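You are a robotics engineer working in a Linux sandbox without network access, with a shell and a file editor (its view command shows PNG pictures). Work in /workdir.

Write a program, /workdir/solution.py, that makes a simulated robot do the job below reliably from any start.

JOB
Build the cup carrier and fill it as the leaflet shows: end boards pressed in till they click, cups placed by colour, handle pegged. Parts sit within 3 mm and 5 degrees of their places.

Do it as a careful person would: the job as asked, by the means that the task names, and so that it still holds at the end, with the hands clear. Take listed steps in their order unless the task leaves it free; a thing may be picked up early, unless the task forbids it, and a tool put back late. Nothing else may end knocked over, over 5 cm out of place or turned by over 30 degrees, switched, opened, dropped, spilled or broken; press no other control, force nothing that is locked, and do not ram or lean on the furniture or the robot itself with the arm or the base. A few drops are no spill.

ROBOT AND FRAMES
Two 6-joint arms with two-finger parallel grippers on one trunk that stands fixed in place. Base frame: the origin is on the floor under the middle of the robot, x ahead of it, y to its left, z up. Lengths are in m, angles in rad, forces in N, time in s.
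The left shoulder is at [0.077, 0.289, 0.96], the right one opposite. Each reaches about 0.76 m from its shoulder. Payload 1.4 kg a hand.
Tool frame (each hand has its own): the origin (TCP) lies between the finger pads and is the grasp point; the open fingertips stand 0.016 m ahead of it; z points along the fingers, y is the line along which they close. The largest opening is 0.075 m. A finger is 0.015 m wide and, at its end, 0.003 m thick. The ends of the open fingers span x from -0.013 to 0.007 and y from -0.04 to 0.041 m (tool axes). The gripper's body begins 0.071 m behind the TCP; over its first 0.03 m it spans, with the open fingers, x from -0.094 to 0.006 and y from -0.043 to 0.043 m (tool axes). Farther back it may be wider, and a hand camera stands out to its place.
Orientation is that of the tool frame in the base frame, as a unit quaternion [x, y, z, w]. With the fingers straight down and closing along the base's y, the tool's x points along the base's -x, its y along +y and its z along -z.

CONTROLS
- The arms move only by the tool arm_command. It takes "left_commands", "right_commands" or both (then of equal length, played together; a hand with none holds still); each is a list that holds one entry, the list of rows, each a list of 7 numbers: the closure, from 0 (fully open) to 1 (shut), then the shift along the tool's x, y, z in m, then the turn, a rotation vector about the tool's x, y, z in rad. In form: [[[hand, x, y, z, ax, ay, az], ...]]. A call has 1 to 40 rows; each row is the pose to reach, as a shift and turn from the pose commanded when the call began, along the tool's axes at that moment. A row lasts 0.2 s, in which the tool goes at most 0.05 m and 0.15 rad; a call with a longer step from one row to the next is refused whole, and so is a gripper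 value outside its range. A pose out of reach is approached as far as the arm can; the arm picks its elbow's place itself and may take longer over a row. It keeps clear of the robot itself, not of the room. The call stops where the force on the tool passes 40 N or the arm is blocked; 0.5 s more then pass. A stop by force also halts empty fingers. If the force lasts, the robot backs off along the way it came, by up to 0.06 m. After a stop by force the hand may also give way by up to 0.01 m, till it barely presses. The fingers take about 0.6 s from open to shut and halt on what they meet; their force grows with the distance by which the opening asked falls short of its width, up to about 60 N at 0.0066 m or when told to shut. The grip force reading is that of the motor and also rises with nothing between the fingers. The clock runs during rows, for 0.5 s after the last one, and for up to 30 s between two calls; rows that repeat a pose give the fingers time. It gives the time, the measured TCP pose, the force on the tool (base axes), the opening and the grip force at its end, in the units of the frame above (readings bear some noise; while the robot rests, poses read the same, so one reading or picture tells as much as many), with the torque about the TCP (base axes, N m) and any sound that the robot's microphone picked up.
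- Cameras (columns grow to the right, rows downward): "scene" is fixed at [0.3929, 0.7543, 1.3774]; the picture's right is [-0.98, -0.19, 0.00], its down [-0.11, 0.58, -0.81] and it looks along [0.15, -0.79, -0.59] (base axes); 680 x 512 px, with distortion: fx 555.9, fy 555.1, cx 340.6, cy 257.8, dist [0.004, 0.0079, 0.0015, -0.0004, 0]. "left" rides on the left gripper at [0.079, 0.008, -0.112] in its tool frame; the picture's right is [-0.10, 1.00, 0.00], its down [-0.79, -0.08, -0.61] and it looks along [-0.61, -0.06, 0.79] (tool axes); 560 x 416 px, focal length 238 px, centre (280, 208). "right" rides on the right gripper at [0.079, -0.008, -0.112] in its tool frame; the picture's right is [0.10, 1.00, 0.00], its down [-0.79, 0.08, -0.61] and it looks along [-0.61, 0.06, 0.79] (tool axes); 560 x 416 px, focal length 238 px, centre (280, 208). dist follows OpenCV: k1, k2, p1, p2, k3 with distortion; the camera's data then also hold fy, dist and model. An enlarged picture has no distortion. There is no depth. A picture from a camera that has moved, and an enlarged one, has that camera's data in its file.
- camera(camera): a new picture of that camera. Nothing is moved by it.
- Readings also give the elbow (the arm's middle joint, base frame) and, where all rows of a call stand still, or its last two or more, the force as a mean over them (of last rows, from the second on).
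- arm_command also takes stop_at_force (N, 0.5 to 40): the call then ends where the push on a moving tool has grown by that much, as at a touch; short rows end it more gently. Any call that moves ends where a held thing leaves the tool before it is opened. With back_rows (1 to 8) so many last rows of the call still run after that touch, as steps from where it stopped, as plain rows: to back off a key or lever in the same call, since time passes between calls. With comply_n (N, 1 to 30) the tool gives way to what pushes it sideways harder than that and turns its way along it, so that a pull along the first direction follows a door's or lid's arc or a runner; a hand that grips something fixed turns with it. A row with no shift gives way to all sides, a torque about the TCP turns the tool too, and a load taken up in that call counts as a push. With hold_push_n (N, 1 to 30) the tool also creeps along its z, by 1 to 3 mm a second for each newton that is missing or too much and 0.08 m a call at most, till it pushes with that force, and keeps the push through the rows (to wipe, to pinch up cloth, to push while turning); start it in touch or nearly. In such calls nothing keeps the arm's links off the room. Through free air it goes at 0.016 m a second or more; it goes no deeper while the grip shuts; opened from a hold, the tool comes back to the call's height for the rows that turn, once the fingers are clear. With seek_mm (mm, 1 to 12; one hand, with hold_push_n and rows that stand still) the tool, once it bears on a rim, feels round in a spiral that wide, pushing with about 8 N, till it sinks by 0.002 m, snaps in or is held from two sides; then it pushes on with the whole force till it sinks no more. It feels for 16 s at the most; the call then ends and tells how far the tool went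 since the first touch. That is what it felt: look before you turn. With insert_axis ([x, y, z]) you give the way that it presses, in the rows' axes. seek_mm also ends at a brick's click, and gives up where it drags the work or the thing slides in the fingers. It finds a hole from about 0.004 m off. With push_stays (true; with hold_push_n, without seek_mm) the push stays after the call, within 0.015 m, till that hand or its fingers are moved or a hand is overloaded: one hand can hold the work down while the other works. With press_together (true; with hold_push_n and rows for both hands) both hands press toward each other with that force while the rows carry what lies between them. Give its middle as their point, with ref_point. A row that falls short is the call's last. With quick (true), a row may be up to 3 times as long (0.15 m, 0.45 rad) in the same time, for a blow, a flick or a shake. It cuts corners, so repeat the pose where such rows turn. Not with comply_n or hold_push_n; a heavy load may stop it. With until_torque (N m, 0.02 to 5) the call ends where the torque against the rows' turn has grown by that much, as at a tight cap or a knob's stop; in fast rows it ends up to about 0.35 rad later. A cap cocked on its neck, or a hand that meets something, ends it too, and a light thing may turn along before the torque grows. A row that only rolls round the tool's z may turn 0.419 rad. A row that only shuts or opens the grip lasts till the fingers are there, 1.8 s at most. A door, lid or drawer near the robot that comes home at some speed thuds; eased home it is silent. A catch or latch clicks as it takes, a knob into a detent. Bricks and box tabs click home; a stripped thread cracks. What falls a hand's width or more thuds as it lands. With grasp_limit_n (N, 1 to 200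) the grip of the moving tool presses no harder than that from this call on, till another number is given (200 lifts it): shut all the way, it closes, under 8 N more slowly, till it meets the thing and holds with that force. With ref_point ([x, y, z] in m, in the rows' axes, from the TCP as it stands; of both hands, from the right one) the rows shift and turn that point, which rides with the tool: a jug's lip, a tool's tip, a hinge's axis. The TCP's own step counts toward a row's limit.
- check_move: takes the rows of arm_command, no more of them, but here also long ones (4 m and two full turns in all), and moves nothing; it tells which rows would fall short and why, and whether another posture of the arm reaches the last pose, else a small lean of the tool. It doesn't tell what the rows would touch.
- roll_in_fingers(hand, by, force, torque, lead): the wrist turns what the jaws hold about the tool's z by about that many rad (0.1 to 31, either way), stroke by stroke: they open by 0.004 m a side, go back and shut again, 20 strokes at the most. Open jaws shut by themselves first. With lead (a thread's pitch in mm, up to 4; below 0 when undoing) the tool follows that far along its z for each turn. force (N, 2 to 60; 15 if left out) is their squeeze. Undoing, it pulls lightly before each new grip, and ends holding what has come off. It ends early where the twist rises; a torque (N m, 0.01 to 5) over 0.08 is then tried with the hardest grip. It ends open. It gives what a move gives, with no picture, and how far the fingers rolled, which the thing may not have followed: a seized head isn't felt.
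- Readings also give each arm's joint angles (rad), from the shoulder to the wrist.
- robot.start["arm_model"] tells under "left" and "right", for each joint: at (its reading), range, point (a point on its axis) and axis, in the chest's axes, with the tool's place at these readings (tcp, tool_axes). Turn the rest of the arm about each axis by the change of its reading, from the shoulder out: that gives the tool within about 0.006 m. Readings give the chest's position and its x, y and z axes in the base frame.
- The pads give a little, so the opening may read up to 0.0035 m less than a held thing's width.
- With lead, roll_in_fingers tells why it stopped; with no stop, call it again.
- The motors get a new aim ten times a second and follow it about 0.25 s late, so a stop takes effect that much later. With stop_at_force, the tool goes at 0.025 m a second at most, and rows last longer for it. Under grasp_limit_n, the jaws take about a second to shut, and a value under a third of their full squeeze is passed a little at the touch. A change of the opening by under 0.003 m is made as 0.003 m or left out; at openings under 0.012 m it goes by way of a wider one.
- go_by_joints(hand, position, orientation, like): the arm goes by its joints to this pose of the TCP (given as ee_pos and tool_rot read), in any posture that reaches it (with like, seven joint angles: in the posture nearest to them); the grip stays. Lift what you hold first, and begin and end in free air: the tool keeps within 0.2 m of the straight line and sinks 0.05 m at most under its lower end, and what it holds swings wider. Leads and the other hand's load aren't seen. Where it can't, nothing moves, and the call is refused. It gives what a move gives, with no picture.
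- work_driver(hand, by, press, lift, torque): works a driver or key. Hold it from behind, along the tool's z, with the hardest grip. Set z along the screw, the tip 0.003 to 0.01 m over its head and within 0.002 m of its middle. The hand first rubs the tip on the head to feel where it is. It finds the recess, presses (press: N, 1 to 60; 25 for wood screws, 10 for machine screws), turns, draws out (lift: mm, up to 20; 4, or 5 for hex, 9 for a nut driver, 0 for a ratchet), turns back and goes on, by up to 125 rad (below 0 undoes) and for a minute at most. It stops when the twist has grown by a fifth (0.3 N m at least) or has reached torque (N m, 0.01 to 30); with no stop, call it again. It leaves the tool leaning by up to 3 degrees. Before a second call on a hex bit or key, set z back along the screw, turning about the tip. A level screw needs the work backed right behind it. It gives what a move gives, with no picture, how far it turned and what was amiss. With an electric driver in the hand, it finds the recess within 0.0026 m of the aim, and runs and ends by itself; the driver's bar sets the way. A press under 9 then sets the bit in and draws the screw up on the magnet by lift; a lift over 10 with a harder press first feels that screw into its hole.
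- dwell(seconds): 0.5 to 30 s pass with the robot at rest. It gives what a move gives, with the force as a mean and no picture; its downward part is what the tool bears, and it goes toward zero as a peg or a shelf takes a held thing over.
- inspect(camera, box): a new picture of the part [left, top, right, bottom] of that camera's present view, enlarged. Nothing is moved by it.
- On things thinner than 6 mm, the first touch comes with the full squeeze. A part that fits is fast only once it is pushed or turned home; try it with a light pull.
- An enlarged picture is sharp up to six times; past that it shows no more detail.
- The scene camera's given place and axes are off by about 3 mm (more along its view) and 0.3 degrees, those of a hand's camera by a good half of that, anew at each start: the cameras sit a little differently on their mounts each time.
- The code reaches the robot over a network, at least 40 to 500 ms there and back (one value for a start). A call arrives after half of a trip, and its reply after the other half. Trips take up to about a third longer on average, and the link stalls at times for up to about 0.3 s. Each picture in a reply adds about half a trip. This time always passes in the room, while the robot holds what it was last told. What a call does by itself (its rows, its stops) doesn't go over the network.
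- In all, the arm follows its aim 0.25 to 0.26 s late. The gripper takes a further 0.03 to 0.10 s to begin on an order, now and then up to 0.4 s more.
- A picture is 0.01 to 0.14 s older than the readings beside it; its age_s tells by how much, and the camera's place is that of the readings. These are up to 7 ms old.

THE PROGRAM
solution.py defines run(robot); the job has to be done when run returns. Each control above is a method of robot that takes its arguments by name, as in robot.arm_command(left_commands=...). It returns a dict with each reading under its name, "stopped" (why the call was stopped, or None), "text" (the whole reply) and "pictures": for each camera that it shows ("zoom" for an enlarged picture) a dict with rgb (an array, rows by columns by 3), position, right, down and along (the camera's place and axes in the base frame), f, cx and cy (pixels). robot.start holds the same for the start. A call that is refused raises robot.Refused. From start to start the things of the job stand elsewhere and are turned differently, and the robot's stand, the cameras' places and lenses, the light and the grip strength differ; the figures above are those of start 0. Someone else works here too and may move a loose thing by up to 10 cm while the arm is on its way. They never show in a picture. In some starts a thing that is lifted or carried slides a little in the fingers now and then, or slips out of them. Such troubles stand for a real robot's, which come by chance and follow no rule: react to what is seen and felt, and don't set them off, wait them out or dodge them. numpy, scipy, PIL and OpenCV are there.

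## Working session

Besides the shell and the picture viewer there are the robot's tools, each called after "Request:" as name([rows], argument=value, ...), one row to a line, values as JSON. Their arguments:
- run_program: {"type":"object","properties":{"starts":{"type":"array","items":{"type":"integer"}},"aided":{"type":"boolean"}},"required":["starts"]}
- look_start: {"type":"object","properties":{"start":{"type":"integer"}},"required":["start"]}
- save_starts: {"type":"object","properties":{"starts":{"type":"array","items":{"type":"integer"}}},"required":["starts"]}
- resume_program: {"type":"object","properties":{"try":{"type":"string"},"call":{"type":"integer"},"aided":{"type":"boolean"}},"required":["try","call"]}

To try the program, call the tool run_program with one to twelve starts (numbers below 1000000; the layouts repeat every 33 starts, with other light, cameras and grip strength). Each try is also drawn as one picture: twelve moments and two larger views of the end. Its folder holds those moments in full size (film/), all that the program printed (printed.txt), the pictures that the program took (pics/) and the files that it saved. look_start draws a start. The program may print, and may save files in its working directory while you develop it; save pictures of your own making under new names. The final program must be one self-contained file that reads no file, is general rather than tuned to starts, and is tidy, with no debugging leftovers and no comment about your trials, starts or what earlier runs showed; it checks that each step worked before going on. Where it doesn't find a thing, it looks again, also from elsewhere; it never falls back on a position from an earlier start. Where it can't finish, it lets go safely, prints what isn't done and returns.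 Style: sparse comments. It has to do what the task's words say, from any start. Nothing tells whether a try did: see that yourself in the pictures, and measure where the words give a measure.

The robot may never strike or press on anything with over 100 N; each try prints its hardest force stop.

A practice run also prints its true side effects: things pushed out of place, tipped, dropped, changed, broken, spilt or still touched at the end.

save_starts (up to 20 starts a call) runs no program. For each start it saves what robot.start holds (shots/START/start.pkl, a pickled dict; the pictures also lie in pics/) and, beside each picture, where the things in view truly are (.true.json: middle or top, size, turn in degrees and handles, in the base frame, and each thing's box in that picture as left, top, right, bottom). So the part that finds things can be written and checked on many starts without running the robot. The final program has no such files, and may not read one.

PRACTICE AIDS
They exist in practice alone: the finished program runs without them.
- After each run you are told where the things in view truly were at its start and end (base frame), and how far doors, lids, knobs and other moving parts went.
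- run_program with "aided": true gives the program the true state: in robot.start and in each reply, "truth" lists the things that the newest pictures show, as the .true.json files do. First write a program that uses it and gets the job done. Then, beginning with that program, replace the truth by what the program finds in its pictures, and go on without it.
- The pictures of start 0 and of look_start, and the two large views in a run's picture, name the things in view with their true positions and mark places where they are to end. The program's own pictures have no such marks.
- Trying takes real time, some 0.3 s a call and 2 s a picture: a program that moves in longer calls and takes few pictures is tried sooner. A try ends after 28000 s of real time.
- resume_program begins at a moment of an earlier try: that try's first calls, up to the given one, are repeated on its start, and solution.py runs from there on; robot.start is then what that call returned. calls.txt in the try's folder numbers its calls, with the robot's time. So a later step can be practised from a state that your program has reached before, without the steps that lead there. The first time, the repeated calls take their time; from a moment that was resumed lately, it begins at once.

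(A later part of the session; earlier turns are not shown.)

Request:
run_program(starts=[135,136,137,138,139,140,141,142,143,144,145,146], aided=false)

```text
start 135: the program ran to its end; ended at 1939 s after 1009 calls; force stops 0; side effects: none; picture: runs/044_start135/film.png
truly, at the start (base frame, m): carrier base middle [0.516, -0.051, 0.737], turned 10.0 degrees; long slat middle [0.558, 0.167, 0.761], turned 6.0 degrees; long slat middle [0.562, 0.131, 0.761], turned 6.0 degrees; long slat middle [0.566, 0.095, 0.761], turned 6.0 degrees; cross slat middle [0.55, 0.238, 0.757], turned -84.0 degrees; cross slat middle [0.554, 0.202, 0.757], turned -84.0 degrees; tall tea cup middle [0.385, -0.239, 0.766], turned 88.0 degrees; tall tea cup middle [0.484, -0.401, 0.766], turned -164.0 degrees; tall tea cup middle [0.396, -0.409, 0.766], turned -87.0 degrees; tall tea cup middle [0.599, -0.354, 0.766], turned 173.0 degrees; tall tea cup middle [0.395, -0.327, 0.766], turned -160.0 degrees; tall tea cup middle [0.601, -0.498, 0.766], turned 121.0 degrees; handle bar middle [0.697, -0.208, 0.738], turned 98.0 degrees; handle peg middle [0.355, -0.539, 0.761], turned -121.0 degrees; handle peg middle [0.501, -0.474, 0.737], turned 151.0 degrees; end board middle [0.542, 0.31, 0.805], turned -84.0 degrees
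truly, at the end (base frame, m): carrier base middle [0.408, -0.005, 0.737], turned -94.0 degrees; long slat middle [0.47, -0.009, 0.761], turned -95.0 degrees; long slat middle [0.346, 0.0, 0.761], turned -95.0 degrees; long slat middle [0.408, -0.005, 0.761], turned -95.0 degrees; cross slat middle [0.405, -0.035, 0.765], turned -95.0 degrees; cross slat middle [0.41, 0.026, 0.765], turned -95.0 degrees; tall tea cup middle [0.433, -0.069, 0.78], turned 143.0 degrees; tall tea cup middle [0.382, 0.061, 0.78], turned -93.0 degrees; tall tea cup middle [0.377, -0.001, 0.78], turned 0.0 degrees; tall tea cup middle [0.441, -0.007, 0.78], turned -146.0 degrees; tall tea cup middle [0.371, -0.063, 0.78], turned 16.0 degrees; tall tea cup middle [0.444, 0.055, 0.78], turned -127.0 degrees; handle bar middle [0.408, -0.004, 0.857], turned -94.0 degrees; handle peg middle [0.399, -0.11, 0.866], turned -4.0 degrees; handle peg middle [0.416, 0.102, 0.866], turned -18.0 degrees; end board middle [0.415, 0.088, 0.806], turned -95.0 degrees
the carrier is built, filled and pegged

start 136: the program ran to its end; ended at 1549 s after 854 calls; force stops 0; side effects: none; picture: runs/044_start136/film.png
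truly, at the start (base frame, m): carrier base middle [0.519, -0.022, 0.737], turned -100.0 degrees; long slat middle [0.571, 0.231, 0.761], turned -8.0 degrees; long slat middle [0.566, 0.195, 0.761], turned -8.0 degrees; long slat middle [0.561, 0.16, 0.761], turned -8.0 degrees; cross slat middle [0.581, 0.302, 0.757], turned -98.0 degrees; cross slat middle [0.576, 0.267, 0.757], turned -98.0 degrees; tall tea cup middle [0.377, -0.341, 0.766], turned 107.0 degrees; tall tea cup middle [0.386, -0.225, 0.766], turned 175.0 degrees; tall tea cup middle [0.353, -0.435, 0.766], turned -164.0 degrees; tall tea cup middle [0.561, -0.216, 0.766], turned 10.0 degrees; tall tea cup middle [0.481, -0.212, 0.766], turned 6.0 degrees; tall tea cup middle [0.536, -0.32, 0.766], turned 159.0 degrees; handle bar middle [0.693, -0.349, 0.738], turned -90.0 degrees; handle peg middle [0.44, -0.509, 0.737], turned -133.0 degrees; handle peg middle [0.487, -0.434, 0.761], turned -3.0 degrees; end board middle [0.59, 0.374, 0.805], turned -98.0 degrees
truly, at the end (base frame, m): carrier base middle [0.412, 0.004, 0.737], turned -100.0 degrees; long slat middle [0.351, 0.015, 0.761], turned -100.0 degrees; long slat middle [0.412, 0.004, 0.761], turned -100.0 degrees; long slat middle [0.473, -0.006, 0.761], turned -100.0 degrees; cross slat middle [0.406, -0.026, 0.765], turned -100.0 degrees; cross slat middle [0.417, 0.035, 0.765], turned -100.0 degrees; tall tea cup middle [0.432, -0.061, 0.78], turned 172.0 degrees; tall tea cup middle [0.391, 0.071, 0.78], turned -155.0 degrees; tall tea cup middle [0.382, 0.011, 0.78], turned -70.0 degrees; tall tea cup middle [0.444, -0.001, 0.78], turned 45.0 degrees; tall tea cup middle [0.371, -0.051, 0.78], turned 85.0 degrees; tall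 tea cup middle [0.452, 0.061, 0.78], turned -93.0 degrees; handle bar middle [0.412, 0.004, 0.857], turned -100.0 degrees; handle peg middle [0.43, 0.109, 0.866], turned 0.0 degrees; handle peg middle [0.392, -0.101, 0.866], turned 92.0 degrees; end board middle [0.428, 0.096, 0.806], turned -100.0 degrees
the carrier is built, filled and pegged

start 137: the program ran to its end; ended at 1853 s after 1003 calls; force stops 0; side effects: none; picture: runs/044_start137/film.png
truly, at the start (base frame, m): carrier base middle [0.543, 0.094, 0.737], turned 87.0 degrees; long slat middle [0.483, 0.329, 0.761], turned 12.0 degrees; long slat middle [0.49, 0.294, 0.761], turned 12.0 degrees; long slat middle [0.498, 0.259, 0.761], turned 12.0 degrees; cross slat middle [0.467, 0.399, 0.757], turned -78.0 degrees; cross slat middle [0.475, 0.364, 0.757], turned -78.0 degrees; tall tea cup middle [0.368, -0.149, 0.766], turned -37.0 degrees; tall tea cup middle [0.448, -0.218, 0.766], turned -3.0 degrees; tall tea cup middle [0.402, -0.329, 0.766], turned 159.0 degrees; tall tea cup middle [0.588, -0.135, 0.766], turned 55.0 degrees; tall tea cup middle [0.504, -0.097, 0.766], turned -128.0 degrees; tall tea cup middle [0.566, -0.231, 0.766], turned 34.0 degrees; handle bar middle [0.478, -0.43, 0.738], turned -177.0 degrees; handle peg middle [0.478, -0.31, 0.761], turned -2.0 degrees; handle peg middle [0.602, -0.355, 0.737], turned 26.0 degrees; end board middle [0.451, 0.47, 0.805], turned -78.0 degrees
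truly, at the end (base frame, m): carrier base middle [0.411, 0.063, 0.737], turned 87.0 degrees; long slat middle [0.349, 0.065, 0.761], turned -93.0 degrees; long slat middle [0.411, 0.063, 0.761], turned -93.0 degrees; long slat middle [0.473, 0.06, 0.761], turned -93.0 degrees; cross slat middle [0.409, 0.032, 0.765], turned -93.0 degrees; cross slat middle [0.413, 0.094, 0.765], turned -93.0 degrees; tall tea cup middle [0.383, 0.127, 0.78], turned -12.0 degrees; tall tea cup middle [0.44, 0.001, 0.78], turned 53.0 degrees; tall tea cup middle [0.381, 0.064, 0.78], turned 14.0 degrees; tall tea cup middle [0.443, 0.062, 0.78], turned 81.0 degrees; tall tea cup middle [0.378, 0.002, 0.78], turned -37.0 degrees; tall tea cup middle [0.446, 0.123, 0.78], turned 129.0 degrees; handle bar middle [0.411, 0.064, 0.857], turned -93.0 degrees; handle peg middle [0.405, -0.043, 0.866], turned 84.0 degrees; handle peg middle [0.418, 0.171, 0.866], turned 168.0 degrees; end board middle [0.407, -0.03, 0.806], turned -93.0 degrees
the cross slat slid in the fingers
the white cup slipped out of the right hand
off its place: blue cup by 3.6 mm

start 138: the program ran to its end; ended at 1785 s after 951 calls; force stops 0; side effects: none; picture: runs/044_start138/film.png
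truly, at the start (base frame, m): carrier base middle [0.466, 0.046, 0.737], turned -32.0 degrees; long slat middle [0.397, 0.288, 0.761], turned 9.0 degrees; long slat middle [0.403, 0.253, 0.761], turned 9.0 degrees; long slat middle [0.408, 0.217, 0.761], turned 9.0 degrees; cross slat middle [0.387, 0.359, 0.757], turned -81.0 degrees; cross slat middle [0.392, 0.324, 0.757], turned -81.0 degrees; tall tea cup middle [0.319, -0.123, 0.766], turned -9.0 degrees; tall tea cup middle [0.433, -0.28, 0.766], turned -20.0 degrees; tall tea cup middle [0.346, -0.211, 0.766], turned -30.0 degrees; tall tea cup middle [0.549, -0.213, 0.766], turned -5.0 degrees; tall tea cup middle [0.434, -0.202, 0.766], turned 88.0 degrees; tall tea cup middle [0.56, -0.39, 0.766], turned -103.0 degrees; handle bar middle [0.617, -0.304, 0.738], turned -90.0 degrees; handle peg middle [0.313, -0.337, 0.737], turned 168.0 degrees; handle peg middle [0.487, -0.45, 0.737], turned -55.0 degrees; end board middle [0.376, 0.431, 0.805], turned -81.0 degrees
truly, at the end (base frame, m): carrier base middle [0.385, 0.048, 0.737], turned -76.0 degrees; long slat middle [0.385, 0.048, 0.761], turned -76.0 degrees; long slat middle [0.324, 0.034, 0.761], turned -76.0 degrees; long slat middle [0.445, 0.063, 0.761], turned -76.0 degrees; cross slat middle [0.392, 0.018, 0.765], turned -76.0 degrees; cross slat middle [0.378, 0.078, 0.765], turned -76.0 degrees; tall tea cup middle [0.341, 0.102, 0.78], turned 3.0 degrees; tall tea cup middle [0.429, -0.004, 0.78], turned 65.0 degrees; tall tea cup middle [0.354, 0.042, 0.78], turned 41.0 degrees; tall tea cup middle [0.416, 0.056, 0.78], turned 32.0 degrees; tall tea cup middle [0.4, 0.116, 0.78], turned -64.0 degrees; tall tea cup middle [0.368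, -0.018, 0.78], turned 43.0 degrees; handle bar middle [0.385, 0.048, 0.857], turned -77.0 degrees; handle peg middle [0.41, -0.056, 0.866], turned -166.0 degrees; handle peg middle [0.359, 0.153, 0.866], turned 173.0 degrees; end board middle [0.363, 0.139, 0.806], turned -77.0 degrees
the blue cup slipped out of the right hand
the white cup is not where it was
the carrier is built, filled and pegged

start 139: the program ran to its end; ended at 1343 s after 834 calls; force stops 0; side effects: none; picture: runs/044_start139/film.png
truly, at the start (base frame, m): carrier base middle [0.473, -0.019, 0.737], turned 97.0 degrees; long slat middle [0.453, 0.28, 0.761], turned 18.0 degrees; long slat middle [0.464, 0.245, 0.761], turned 18.0 degrees; long slat middle [0.475, 0.211, 0.761], turned 18.0 degrees; cross slat middle [0.431, 0.348, 0.757], turned -72.0 degrees; cross slat middle [0.442, 0.314, 0.757], turned -72.0 degrees; tall tea cup middle [0.333, -0.156, 0.766], turned 19.0 degrees; tall tea cup middle [0.376, -0.232, 0.766], turned 14.0 degrees; tall tea cup middle [0.284, -0.269, 0.766], turned -158.0 degrees; tall tea cup middle [0.537, -0.205, 0.766], turned 12.0 degrees; tall tea cup middle [0.468, -0.21, 0.766], turned -1.0 degrees; tall tea cup middle [0.512, -0.295, 0.766], turned 30.0 degrees; handle bar middle [0.71, -0.327, 0.738], turned -15.0 degrees; handle peg middle [0.392, -0.33, 0.737], turned 163.0 degrees; handle peg middle [0.44, -0.422, 0.761], turned 4.0 degrees; end board middle [0.408, 0.417, 0.805], turned -72.0 degrees
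truly, at the end (base frame, m): carrier base middle [0.372, 0.011, 0.737], turned 97.0 degrees; long slat middle [0.31, 0.003, 0.761], turned -83.0 degrees; long slat middle [0.433, 0.018, 0.761], turned -83.0 degrees; long slat middle [0.372, 0.01, 0.761], turned -83.0 degrees; cross slat middle [0.375, -0.02, 0.765], turned -83.0 degrees; cross slat middle [0.367, 0.041, 0.765], turned -83.0 degrees; tall tea cup middle [0.333, 0.07, 0.78], turned 22.0 degrees; tall tea cup middle [0.41, -0.047, 0.78], turned 112.0 degrees; tall tea cup middle [0.403, 0.015, 0.78], turned -153.0 degrees; tall tea cup middle [0.341, 0.008, 0.78], turned 79.0 degrees; tall tea cup middle [0.395, 0.076, 0.78], turned 109.0 degrees; tall tea cup middle [0.35, -0.055, 0.78], turned -11.0 degrees; handle bar middle [0.372, 0.012, 0.857], turned 97.0 degrees; handle peg middle [0.359, 0.117, 0.866], turned 167.0 degrees; handle peg middle [0.385, -0.095, 0.866], turned 113.0 degrees; end board middle [0.36, 0.103, 0.806], turned -83.0 degrees
the carrier is built, filled and pegged

start 140: the program ran to its end; ended at 1700 s after 781 calls; force stops 0; side effects: none; picture: runs/044_start140/film.png
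truly, at the start (base frame, m): carrier base middle [0.472, 0.02, 0.737], turned -163.0 degrees; long slat middle [0.475, 0.246, 0.761], turned -13.0 degrees; long slat middle [0.467, 0.211, 0.761], turned -13.0 degrees; long slat middle [0.459, 0.176, 0.761], turned -13.0 degrees; cross slat middle [0.49, 0.316, 0.757], turned -103.0 degrees; cross slat middle [0.482, 0.281, 0.757], turned -103.0 degrees; tall tea cup middle [0.314, -0.148, 0.766], turned 70.0 degrees; tall tea cup middle [0.365, -0.255, 0.766], turned -71.0 degrees; tall tea cup middle [0.285, -0.269, 0.766], turned -104.0 degrees; tall tea cup middle [0.554, -0.191, 0.766], turned -88.0 degrees; tall tea cup middle [0.481, -0.21, 0.766], turned 10.0 degrees; tall tea cup middle [0.532, -0.365, 0.766], turned 175.0 degrees; handle bar middle [0.602, -0.292, 0.738], turned -90.0 degrees; handle peg middle [0.306, -0.326, 0.737], turned -102.0 degrees; handle peg middle [0.383, -0.412, 0.761], turned 10.0 degrees; end board middle [0.506, 0.386, 0.805], turned -103.0 degrees
truly, at the end (base frame, m): carrier base middle [0.391, 0.007, 0.737], turned 107.0 degrees; long slat middle [0.391, 0.007, 0.761], turned -73.0 degrees; long slat middle [0.332, -0.011, 0.761], turned -73.0 degrees; long slat middle [0.451, 0.025, 0.761], turned -73.0 degrees; cross slat middle [0.4, -0.023, 0.765], turned -73.0 degrees; cross slat middle [0.382, 0.037, 0.765], turned -73.0 degrees; tall tea cup middle [0.344, 0.058, 0.78], turned 83.0 degrees; tall tea cup middle [0.438, -0.042, 0.78], turned 34.0 degrees; tall tea cup middle [0.421, 0.016, 0.78], turned -103.0 degrees; tall tea cup middle [0.362, -0.001, 0.78], turned -12.0 degrees; tall tea cup middle [0.379, -0.06, 0.78], turned 130.0 degrees; tall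 tea cup middle [0.403, 0.074, 0.78], turned -168.0 degrees; handle bar middle [0.391, 0.008, 0.857], turned 107.0 degrees; handle peg middle [0.36, 0.111, 0.866], turned -167.0 degrees; handle peg middle [0.421, -0.095, 0.866], turned 131.0 degrees; end board middle [0.364, 0.096, 0.806], turned 107.0 degrees
the carrier is built, filled and pegged

start 141: the program ran to its end; ended at 1690 s after 852 calls; force stops 0; side effects: none; picture: runs/044_start141/film.png
truly, at the start (base frame, m): carrier base middle [0.416, 0.021, 0.737], turned -11.0 degrees; long slat middle [0.483, 0.302, 0.761], turned 32.0 degrees; long slat middle [0.502, 0.271, 0.761], turned 32.0 degrees; long slat middle [0.521, 0.241, 0.761], turned 32.0 degrees; cross slat middle [0.445, 0.363, 0.757], turned -58.0 degrees; cross slat middle [0.464, 0.332, 0.757], turned -58.0 degrees; tall tea cup middle [0.258, -0.141, 0.766], turned -138.0 degrees; tall tea cup middle [0.358, -0.274, 0.766], turned 27.0 degrees; tall tea cup middle [0.261, -0.338, 0.766], turned 94.0 degrees; tall tea cup middle [0.458, -0.193, 0.766], turned 123.0 degrees; tall tea cup middle [0.352, -0.145, 0.766], turned -12.0 degrees; tall tea cup middle [0.518, -0.305, 0.766], turned -41.0 degrees; handle bar middle [0.388, -0.459, 0.738], turned 2.0 degrees; handle peg middle [0.439, -0.323, 0.737], turned -71.0 degrees; handle peg middle [0.492, -0.419, 0.737], turned -125.0 degrees; end board middle [0.407, 0.424, 0.805], turned -58.0 degrees
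truly, at the end (base frame, m): carrier base middle [0.374, 0.039, 0.737], turned -85.0 degrees; long slat middle [0.436, 0.044, 0.761], turned -85.0 degrees; long slat middle [0.312, 0.033, 0.761], turned -85.0 degrees; long slat middle [0.374, 0.038, 0.761], turned -85.0 degrees; cross slat middle [0.377, 0.008, 0.765], turned -85.0 degrees; cross slat middle [0.371, 0.069, 0.765], turned -85.0 degrees; tall tea cup middle [0.338, 0.099, 0.78], turned -177.0 degrees; tall tea cup middle [0.411, -0.019, 0.78], turned 91.0 degrees; tall tea cup middle [0.406, 0.042, 0.78], turned -156.0 degrees; tall tea cup middle [0.343, 0.037, 0.78], turned -173.0 degrees; tall tea cup middle [0.35, -0.025, 0.78], turned 83.0 degrees; tall tea cup middle [0.399, 0.104, 0.78], turned 71.0 degrees; handle bar middle [0.374, 0.04, 0.857], turned 95.0 degrees; handle peg middle [0.383, -0.066, 0.866], turned -179.0 degrees; handle peg middle [0.365, 0.147, 0.866], turned 154.0 degrees; end board middle [0.382, -0.054, 0.806], turned -85.0 degrees
the peg is not where it was
the carrier is built, filled and pegged

start 142: the program ran to its end; ended at 1727 s after 952 calls; force stops 0; side effects: none; picture: runs/044_start142/film.png
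truly, at the start (base frame, m): carrier base middle [0.466, -0.018, 0.737], turned -79.0 degrees; long slat middle [0.491, 0.27, 0.761], turned -19.0 degrees; long slat middle [0.479, 0.236, 0.761], turned -19.0 degrees; long slat middle [0.467, 0.202, 0.761], turned -19.0 degrees; cross slat middle [0.515, 0.338, 0.757], turned -109.0 degrees; cross slat middle [0.503, 0.304, 0.757], turned -109.0 degrees; tall tea cup middle [0.366, -0.201, 0.766], turned 55.0 degrees; tall tea cup middle [0.465, -0.317, 0.766], turned 10.0 degrees; tall tea cup middle [0.33, -0.318, 0.766], turned 26.0 degrees; tall tea cup middle [0.526, -0.221, 0.766], turned 5.0 degrees; tall tea cup middle [0.455, -0.229, 0.766], turned -2.0 degrees; tall tea cup middle [0.636, -0.21, 0.766], turned 14.0 degrees; handle bar middle [0.577, -0.289, 0.738], turned 90.0 degrees; handle peg middle [0.508, -0.453, 0.737], turned 143.0 degrees; handle peg middle [0.307, -0.429, 0.737], turned 112.0 degrees; end board middle [0.539, 0.406, 0.805], turned -109.0 degrees
truly, at the end (base frame, m): carrier base middle [0.4, 0.018, 0.737], turned -108.0 degrees; long slat middle [0.458, -0.002, 0.761], turned -108.0 degrees; long slat middle [0.399, 0.018, 0.761], turned -108.0 degrees; long slat middle [0.341, 0.037, 0.761], turned -108.0 degrees; cross slat middle [0.39, -0.011, 0.765], turned -108.0 degrees; cross slat middle [0.409, 0.048, 0.765], turned -108.0 degrees; tall tea cup middle [0.411, -0.05, 0.78], turned 82.0 degrees; tall tea cup middle [0.39, 0.086, 0.78], turned 51.0 degrees; tall tea cup middle [0.429, 0.008, 0.78], turned 53.0 degrees; tall tea cup middle [0.371, 0.027, 0.78], turned 46.0 degrees; tall tea cup middle [0.35, -0.03, 0.78], turned 84.0 degrees; tall tea cup middle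 [0.447, 0.067, 0.78], turned 101.0 degrees; handle bar middle [0.4, 0.017, 0.857], turned -108.0 degrees; handle peg middle [0.367, -0.084, 0.866], turned 162.0 degrees; handle peg middle [0.433, 0.119, 0.866], turned 130.0 degrees; end board middle [0.429, 0.106, 0.806], turned 72.0 degrees
the end board slid in the fingers
the carrier is built, filled and pegged

start 143: the program ran to its end; ended at 1643 s after 837 calls; force stops 0; side effects: none; picture: runs/044_start143/film.png
truly, at the start (base frame, m): carrier base middle [0.517, -0.059, 0.737], turned 180.0 degrees; long slat middle [0.533, 0.206, 0.761], turned -29.0 degrees; long slat middle [0.515, 0.175, 0.761], turned -29.0 degrees; long slat middle [0.498, 0.143, 0.761], turned -29.0 degrees; cross slat middle [0.568, 0.269, 0.757], turned -119.0 degrees; cross slat middle [0.55, 0.238, 0.757], turned -119.0 degrees; tall tea cup middle [0.286, -0.206, 0.766], turned -104.0 degrees; tall tea cup middle [0.467, -0.351, 0.766], turned -34.0 degrees; tall tea cup middle [0.336, -0.304, 0.766], turned 147.0 degrees; tall tea cup middle [0.529, -0.202, 0.766], turned -158.0 degrees; tall tea cup middle [0.437, -0.193, 0.766], turned 138.0 degrees; tall tea cup middle [0.558, -0.312, 0.766], turned 140.0 degrees; handle bar middle [0.644, -0.288, 0.738], turned -82.0 degrees; handle peg middle [0.45, -0.294, 0.737], turned 93.0 degrees; handle peg middle [0.562, -0.394, 0.737], turned -142.0 degrees; end board middle [0.602, 0.332, 0.805], turned -119.0 degrees
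truly, at the end (base frame, m): carrier base middle [0.39, 0.004, 0.737], turned 104.0 degrees; long slat middle [0.39, 0.004, 0.761], turned -76.0 degrees; long slat middle [0.33, -0.011, 0.761], turned -76.0 degrees; long slat middle [0.45, 0.02, 0.761], turned -76.0 degrees; cross slat middle [0.397, -0.026, 0.765], turned -76.0 degrees; cross slat middle [0.382, 0.034, 0.765], turned -76.0 degrees; tall tea cup middle [0.435, -0.048, 0.78], turned -31.0 degrees; tall tea cup middle [0.345, 0.058, 0.78], turned 38.0 degrees; tall tea cup middle [0.419, 0.013, 0.78], turned -155.0 degrees; tall tea cup middle [0.36, -0.002, 0.78], turned -85.0 degrees; tall tea cup middle [0.404, 0.071, 0.78], turned 78.0 degrees; tall tea cup middle [0.374, -0.063, 0.78], turned 108.0 degrees; handle bar middle [0.39, 0.005, 0.857], turned 105.0 degrees; handle peg middle [0.363, 0.109, 0.866], turned -160.0 degrees; handle peg middle [0.417, -0.098, 0.866], turned -164.0 degrees; end board middle [0.367, 0.095, 0.806], turned -76.0 degrees
the carrier is built, filled and pegged

start 144: the program ran to its end; ended at 1774 s after 1042 calls; force stops 0; side effects: none; picture: runs/044_start144/film.png
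truly, at the start (base frame, m): carrier base middle [0.421, -0.002, 0.737], turned 97.0 degrees; long slat middle [0.424, 0.287, 0.761], turned 7.0 degrees; long slat middle [0.428, 0.251, 0.761], turned 7.0 degrees; long slat middle [0.432, 0.215, 0.761], turned 7.0 degrees; cross slat middle [0.415, 0.358, 0.757], turned -83.0 degrees; cross slat middle [0.419, 0.323, 0.757], turned -83.0 degrees; tall tea cup middle [0.273, -0.196, 0.766], turned 102.0 degrees; tall tea cup middle [0.376, -0.262, 0.766], turned -148.0 degrees; tall tea cup middle [0.251, -0.276, 0.766], turned 5.0 degrees; tall tea cup middle [0.503, -0.203, 0.766], turned -6.0 degrees; tall tea cup middle [0.392, -0.179, 0.766], turned -83.0 degrees; tall tea cup middle [0.559, -0.311, 0.766], turned -34.0 degrees; handle bar middle [0.561, 0.037, 0.738], turned 84.0 degrees; handle peg middle [0.439, -0.369, 0.737], turned -45.0 degrees; handle peg middle [0.342, -0.395, 0.761], turned 107.0 degrees; end board middle [0.406, 0.43, 0.805], turned -83.0 degrees
truly, at the end (base frame, m): carrier base middle [0.421, 0.078, 0.737], turned 92.0 degrees; long slat middle [0.359, 0.076, 0.761], turned -88.0 degrees; long slat middle [0.483, 0.08, 0.761], turned -88.0 degrees; long slat middle [0.421, 0.078, 0.761], turned -88.0 degrees; cross slat middle [0.422, 0.047, 0.765], turned -88.0 degrees; cross slat middle [0.42, 0.109, 0.765], turned -88.0 degrees; tall tea cup middle [0.455, 0.019, 0.78], turned 106.0 degrees; tall tea cup middle [0.389, 0.14, 0.78], turned -101.0 degrees; tall tea cup middle [0.452, 0.079, 0.78], turned -38.0 degrees; tall tea cup middle [0.391, 0.078, 0.78], turned 56.0 degrees; tall tea cup middle [0.392, 0.016, 0.78], turned 12.0 degrees; tall tea cup middle [0.449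, 0.142, 0.78], turned 77.0 degrees; handle bar middle [0.421, 0.078, 0.857], turned -88.0 degrees; handle peg middle [0.416, 0.179, 0.883], turned 168.0 degrees; handle peg middle [0.424, -0.029, 0.866], turned -160.0 degrees; end board middle [0.418, 0.171, 0.806], turned 92.0 degrees
the handle bar was missed
the base is not where it was
the base is not where it was
the handle bar has strayed from its seat
the base is not where it was
the base is not where it was
off its place: peg by 3.6 mm

start 145: the program ran to its end; ended at 1706 s after 842 calls; force stops 0; side effects: none; picture: runs/044_start145/film.png
truly, at the start (base frame, m): carrier base middle [0.463, 0.048, 0.737], turned -35.0 degrees; long slat middle [0.476, 0.286, 0.761], turned -3.0 degrees; long slat middle [0.474, 0.25, 0.761], turned -3.0 degrees; long slat middle [0.472, 0.214, 0.761], turned -3.0 degrees; cross slat middle [0.48, 0.358, 0.757], turned -93.0 degrees; cross slat middle [0.478, 0.322, 0.757], turned -93.0 degrees; tall tea cup middle [0.411, -0.141, 0.766], turned -10.0 degrees; tall tea cup middle [0.461, -0.233, 0.766], turned 46.0 degrees; tall tea cup middle [0.364, -0.269, 0.766], turned 67.0 degrees; tall tea cup middle [0.557, -0.158, 0.766], turned -4.0 degrees; tall tea cup middle [0.49, -0.152, 0.766], turned 2.0 degrees; tall tea cup middle [0.663, -0.252, 0.766], turned -87.0 degrees; handle bar middle [0.66, 0.006, 0.738], turned -91.0 degrees; handle peg middle [0.538, -0.426, 0.737], turned 167.0 degrees; handle peg middle [0.624, -0.202, 0.737], turned -91.0 degrees; end board middle [0.485, 0.43, 0.805], turned -93.0 degrees
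truly, at the end (base frame, m): carrier base middle [0.407, 0.031, 0.737], turned -94.0 degrees; long slat middle [0.407, 0.031, 0.761], turned -94.0 degrees; long slat middle [0.345, 0.035, 0.761], turned -94.0 degrees; long slat middle [0.469, 0.027, 0.761], turned -94.0 degrees; cross slat middle [0.404, 0.0, 0.765], turned -94.0 degrees; cross slat middle [0.409, 0.062, 0.765], turned -94.0 degrees; tall tea cup middle [0.435, -0.032, 0.78], turned 92.0 degrees; tall tea cup middle [0.38, 0.096, 0.78], turned 102.0 degrees; tall tea cup middle [0.438, 0.029, 0.78], turned 111.0 degrees; tall tea cup middle [0.376, 0.034, 0.78], turned 46.0 degrees; tall tea cup middle [0.372, -0.028, 0.78], turned 87.0 degrees; tall tea cup middle [0.443, 0.091, 0.78], turned 17.0 degrees; handle bar middle [0.406, 0.03, 0.857], turned -94.0 degrees; handle peg middle [0.414, 0.138, 0.866], turned 26.0 degrees; handle peg middle [0.399, -0.076, 0.866], turned -169.0 degrees; end board middle [0.413, 0.124, 0.806], turned 86.0 degrees
the carrier is built, filled and pegged

start 146: the program ran to its end; ended at 1709 s after 1049 calls; force stops 0; side effects: none; picture: runs/044_start146/film.png
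truly, at the start (base frame, m): carrier base middle [0.365, 0.032, 0.737], turned -45.0 degrees; long slat middle [0.336, 0.288, 0.761], turned 3.0 degrees; long slat middle [0.338, 0.252, 0.761], turned 3.0 degrees; long slat middle [0.339, 0.216, 0.761], turned 3.0 degrees; cross slat middle [0.332, 0.36, 0.757], turned -87.0 degrees; cross slat middle [0.334, 0.324, 0.757], turned -87.0 degrees; tall tea cup middle [0.317, -0.166, 0.766], turned -15.0 degrees; tall tea cup middle [0.33, -0.239, 0.766], turned -92.0 degrees; tall tea cup middle [0.238, -0.181, 0.766], turned 62.0 degrees; tall tea cup middle [0.465, -0.147, 0.766], turned 2.0 degrees; tall tea cup middle [0.395, -0.157, 0.766], turned -13.0 degrees; tall tea cup middle [0.471, -0.237, 0.766], turned 4.0 degrees; handle bar middle [0.623, -0.246, 0.738], turned 68.0 degrees; handle peg middle [0.297, -0.383, 0.737], turned -13.0 degrees; handle peg middle [0.485, -0.362, 0.737], turned 43.0 degrees; end board middle [0.329, 0.432, 0.805], turned -87.0 degrees
truly, at the end (base frame, m): carrier base middle [0.463, 0.134, 0.737], turned -133.0 degrees; long slat middle [0.417, 0.176, 0.761], turned -133.0 degrees; long slat middle [0.463, 0.134, 0.761], turned -133.0 degrees; long slat middle [0.508, 0.091, 0.761], turned -133.0 degrees; cross slat middle [0.442, 0.111, 0.765], turned 47.0 degrees; cross slat middle [0.484, 0.157, 0.765], turned -133.0 degrees; tall tea cup middle [0.444, 0.067, 0.78], turned -29.0 degrees; tall tea cup middle [0.483, 0.2, 0.78], turned -32.0 degrees; tall tea cup middle [0.442, 0.156, 0.78], turned 152.0 degrees; tall tea cup middle [0.486, 0.113, 0.78], turned 51.0 degrees; tall tea cup middle [0.399, 0.111, 0.78], turned 35.0 degrees; tall tea cup middle [0.528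, 0.16, 0.78], turned 35.0 degrees; handle bar middle [0.462, 0.133, 0.857], turned 47.0 degrees; handle peg middle [0.39, 0.054, 0.866], turned 149.0 degrees; handle peg middle [0.535, 0.212, 0.866], turned 111.0 degrees; end board middle [0.526, 0.202, 0.806], turned 47.0 degrees
the handle bar slid in the fingers
the carrier is built, filled and pegged
```

```bash
cd /workdir; ls runs/044_start144 | head; ls runs/044_start144/film; cat runs/044_start144/printed.txt; ls runs/044_start144/pics | wc -l; tail -3 runs/044_start144/calls.txt
```

```text
calls.txt
film
film.png
pics
printed.txt
solution.py
00_0s.png
01_71s.png
02_114s.png
03_186s.png
04_293s.png
05_406s.png
06_636s.png
07_835s.png
08_1033s.png
09_1278s.png
10_1496s.png
11_1774s.png
the handle bar was missed
the base is not where it was
the base is not where it was
the handle bar has strayed from its seat
the base is not where it was
the base is not where it was
off its place: peg by 3.6 mm
760
1040 1764.5 s arm_command
1041 1772.8 s arm_command
1042 1774.3 s arm_command
```

View /workdir/runs/044_start144/film.png

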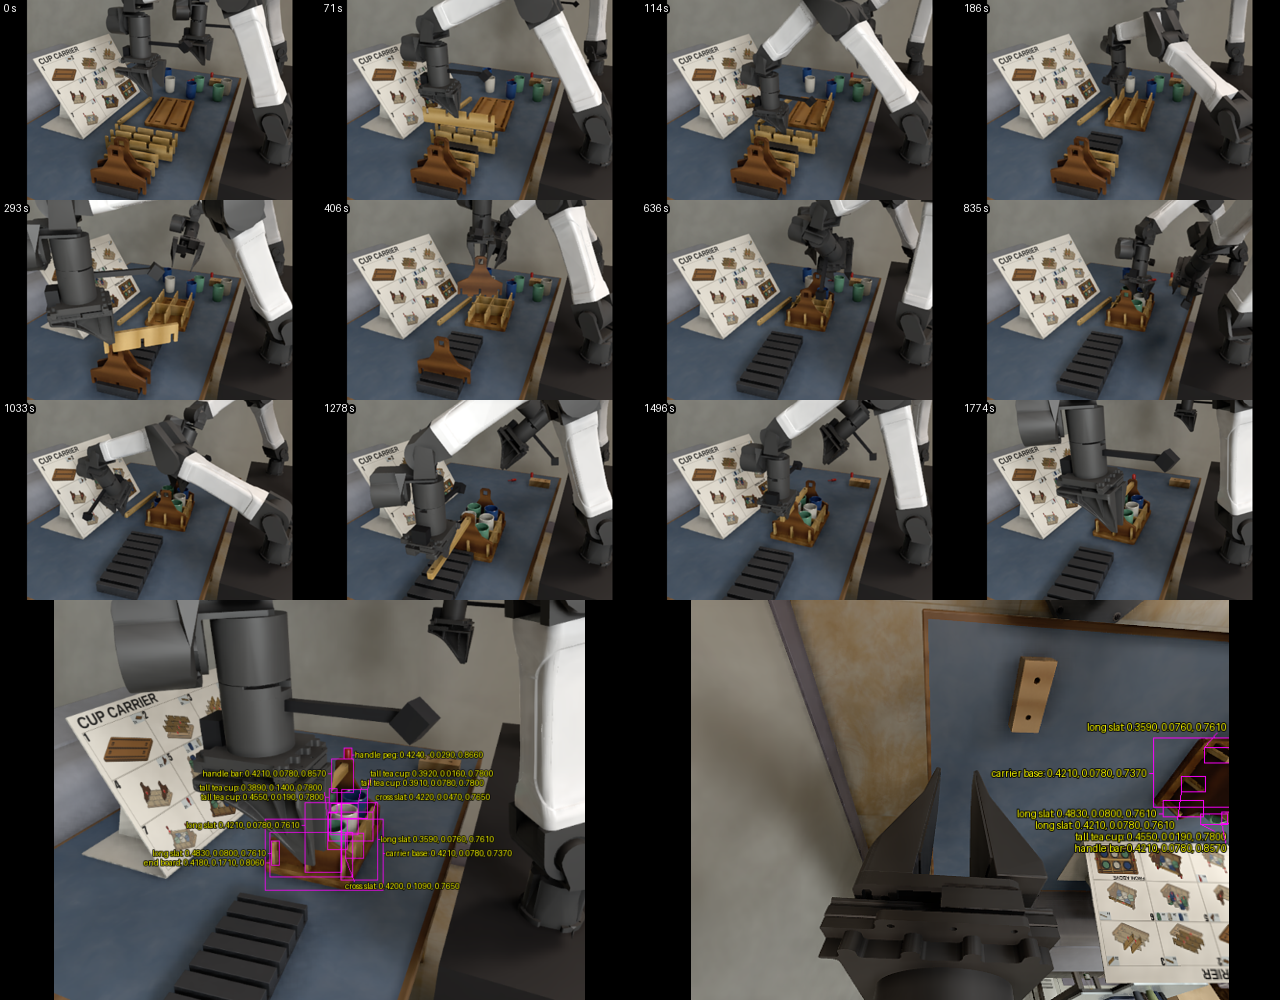

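```bash
cd /workdir; ls runs/044_start144/pics | grep png | tail -60 | tr '\n' ' '; echo; tail -130 runs/044_start144/calls.txt | awk '{printf "%s:%s:%s ", $1,$2,substr($4,1,4)}'; cat dev/grid.py
```

```text
866_zoom.png 867_zoom.png 869_zoom.png 870_zoom.png 875_zoom.png 876_zoom.png 879_right.png 884_zoom.png 885_zoom.png 888_right.png 890_right.png 893_zoom.png 894_zoom.png 897_zoom.png 898_zoom.png 901_zoom.png 902_zoom.png 904_zoom.png 905_zoom.png 909_zoom.png 910_zoom.png 912_zoom.png 913_zoom.png 918_zoom.png 919_zoom.png 921_zoom.png 922_zoom.png 926_zoom.png 927_zoom.png 930_zoom.png 931_zoom.png 935_zoom.png 936_zoom.png 938_zoom.png 939_zoom.png 945_zoom.png 946_zoom.png 948_zoom.png 949_zoom.png 953_zoom.png 954_zoom.png 957_zoom.png 958_zoom.png 962_zoom.png 963_zoom.png 968_zoom.png 969_zoom.png 972_zoom.png 973_zoom.png 976_zoom.png 977_zoom.png 981_zoom.png 982_zoom.png 986_zoom.png 987_zoom.png 990_zoom.png 991_zoom.png 995_zoom.png 996_zoom.png 999_zoom.png 
913:1533.5:insp 914:1535.6:arm_ 915:1536.7:arm_ 916:1536.8:insp 917:1536.8:insp 918:1538.5:arm_ 919:1539.6:arm_ 920:1542.0:arm_ 921:1542.0:insp 922:1542.1:insp 923:1544.5:arm_ 924:1545.8:arm_ 925:1547.6:arm_ 926:1547.6:insp 927:1547.7:insp 928:1549.5:arm_ 929:1550.4:arm_ 930:1550.5:insp 931:1550.5:insp 932:1552.1:arm_ 933:1553.3:arm_ 934:1555.6:arm_ 935:1555.7:insp 936:1555.8:insp 937:1560.8:arm_ 938:1565.9:arm_ 939:1566.0:insp 940:1567.7:arm_ 941:1567.7:insp 942:1569.2:arm_ 943:1570.8:arm_ 944:1572.9:arm_ 945:1575.1:arm_ 946:1577.5:arm_ 947:1583.3:arm_ 948:1584.8:arm_ 949:1589.7:arm_ 950:1594.7:arm_ 951:1596.3:arm_ 952:1596.3:insp 953:1596.4:insp 954:1600.6:arm_ 955:1600.6:insp 956:1600.7:insp 957:1603.0:arm_ 958:1606.0:arm_ 959:1606.0:insp 960:1606.1:insp 961:1608.3:arm_ 962:1609.4:arm_ 963:1610.4:arm_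 964:1611.3:arm_ 965:1612.3:arm_ 966:1612.3:insp 967:1612.4:insp 968:1614.1:arm_ 969:1615.1:arm_ 970:1616.2:arm_ 971:1617.4:arm_ 972:1617.5:insp 973:1617.5:insp 974:1619.2:arm_ 975:1621.3:arm_ 976:1621.3:insp 977:1621.4:insp 978:1622.9:arm_ 979:1624.0:arm_ 980:1626.4:arm_ 981:1626.5:insp 982:1626.5:insp 983:1629.4:arm_ 984:1638.2:arm_ 985:1642.0:arm_ 986:1642.0:insp 987:1643.5:arm_ 988:1643.5:insp 989:1645.0:arm_ 990:1646.5:arm_ 991:1648.7:arm_ 992:1650.8:arm_ 993:1655.8:arm_ 994:1658.4:arm_ 995:1667.0:arm_ 996:1670.5:arm_ 997:1673.5:arm_ 998:1673.5:insp 999:1673.6:insp 1000:1677.1:arm_ 1001:1677.2:insp 1002:1677.3:insp 1003:1679.2:arm_ 1004:1682.2:arm_ 1005:1682.2:insp 1006:1682.3:insp 1007:1684.7:arm_ 1008:1685.9:arm_ 1009:1686.8:arm_ 1010:1687.8:arm_ 1011:1688.8:arm_ 1012:1688.8:insp 1013:1688.9:insp 1014:1691.0:arm_ 1015:1691.0:insp 1016:1691.1:insp 1017:1692.5:arm_ 1018:1693.6:arm_ 1019:1696.0:arm_ 1020:1696.0:insp 1021:1696.1:insp 1022:1704.9:arm_ 1023:1706.1:arm_ 1024:1712.8:arm_ 1025:1721.4:arm_ 1026:1723.0:arm_ 1027:1723.0:insp 1028:1723.1:insp 1029:1728.0:arm_ 1030:1728.0:insp 1031:1728.1:insp 1032:1736.0:arm_ 1033:1737.0:arm_ 1034:1741.5:arm_ 1035:1743.1:arm_ 1036:1750.7:arm_ 1037:1757.9:arm_ 1038:1757.9:insp 1039:1758.0:insp 1040:1764.5:arm_ 1041:1772.8:arm_ 1042:1774.3:arm_ import sys,cv2,numpy as np
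out=sys.argv[1]; cols=int(sys.argv[2]); sc=float(sys.argv[3]); fs=sys.argv[4:]
ims=[cv2.imread(f) for f in fs]
h=max(i.shape[0] for i in ims); w=max(i.shape[1] for i in ims)
T=[]
for f,i in zip(fs,ims):
    t=np.zeros((h,w,3),np.uint8); t[:i.shape[0],:i.shape[1]]=i
    t=cv2.resize(t,None,fx=sc,fy=sc,interpolation=cv2.INTER_AREA if sc<1 else cv2.INTER_CUBIC)
    cv2.putText(t,f.split('/')[-1][:-4],(3,14),0,0.45,(0,255,255),1); T.append(t)
while len(T)%cols: T.append(np.zeros_like(T[0]))
cv2.imwrite(out,np.vstack([np.hstack(T[i:i+cols]) for i in range(0,len(T),cols)]))
```

```bash
cd /workdir/runs/044_start144/pics; L=$(ls | grep png | sort -n | tail -20); echo $L; python /workdir/dev/grid.py /workdir/dev/v/a.png 5 0.55 $L; L=$(ls | grep png | sort -n | tail -50 | head -30); python /workdir/dev/grid.py /workdir/dev/v/b.png 6 0.47 $L
```

```text
1047_zoom.png 1049_zoom.png 1060_zoom.png 1061_zoom.png 1063_zoom.png 1064_zoom.png 1067_zoom.png 1068_zoom.png 1074_zoom.png 1075_zoom.png 1077_zoom.png 1078_zoom.png 1082_zoom.png 1083_zoom.png 1089_zoom.png 1090_zoom.png 1092_zoom.png 1093_zoom.png 1101_zoom.png 1102_zoom.png
```

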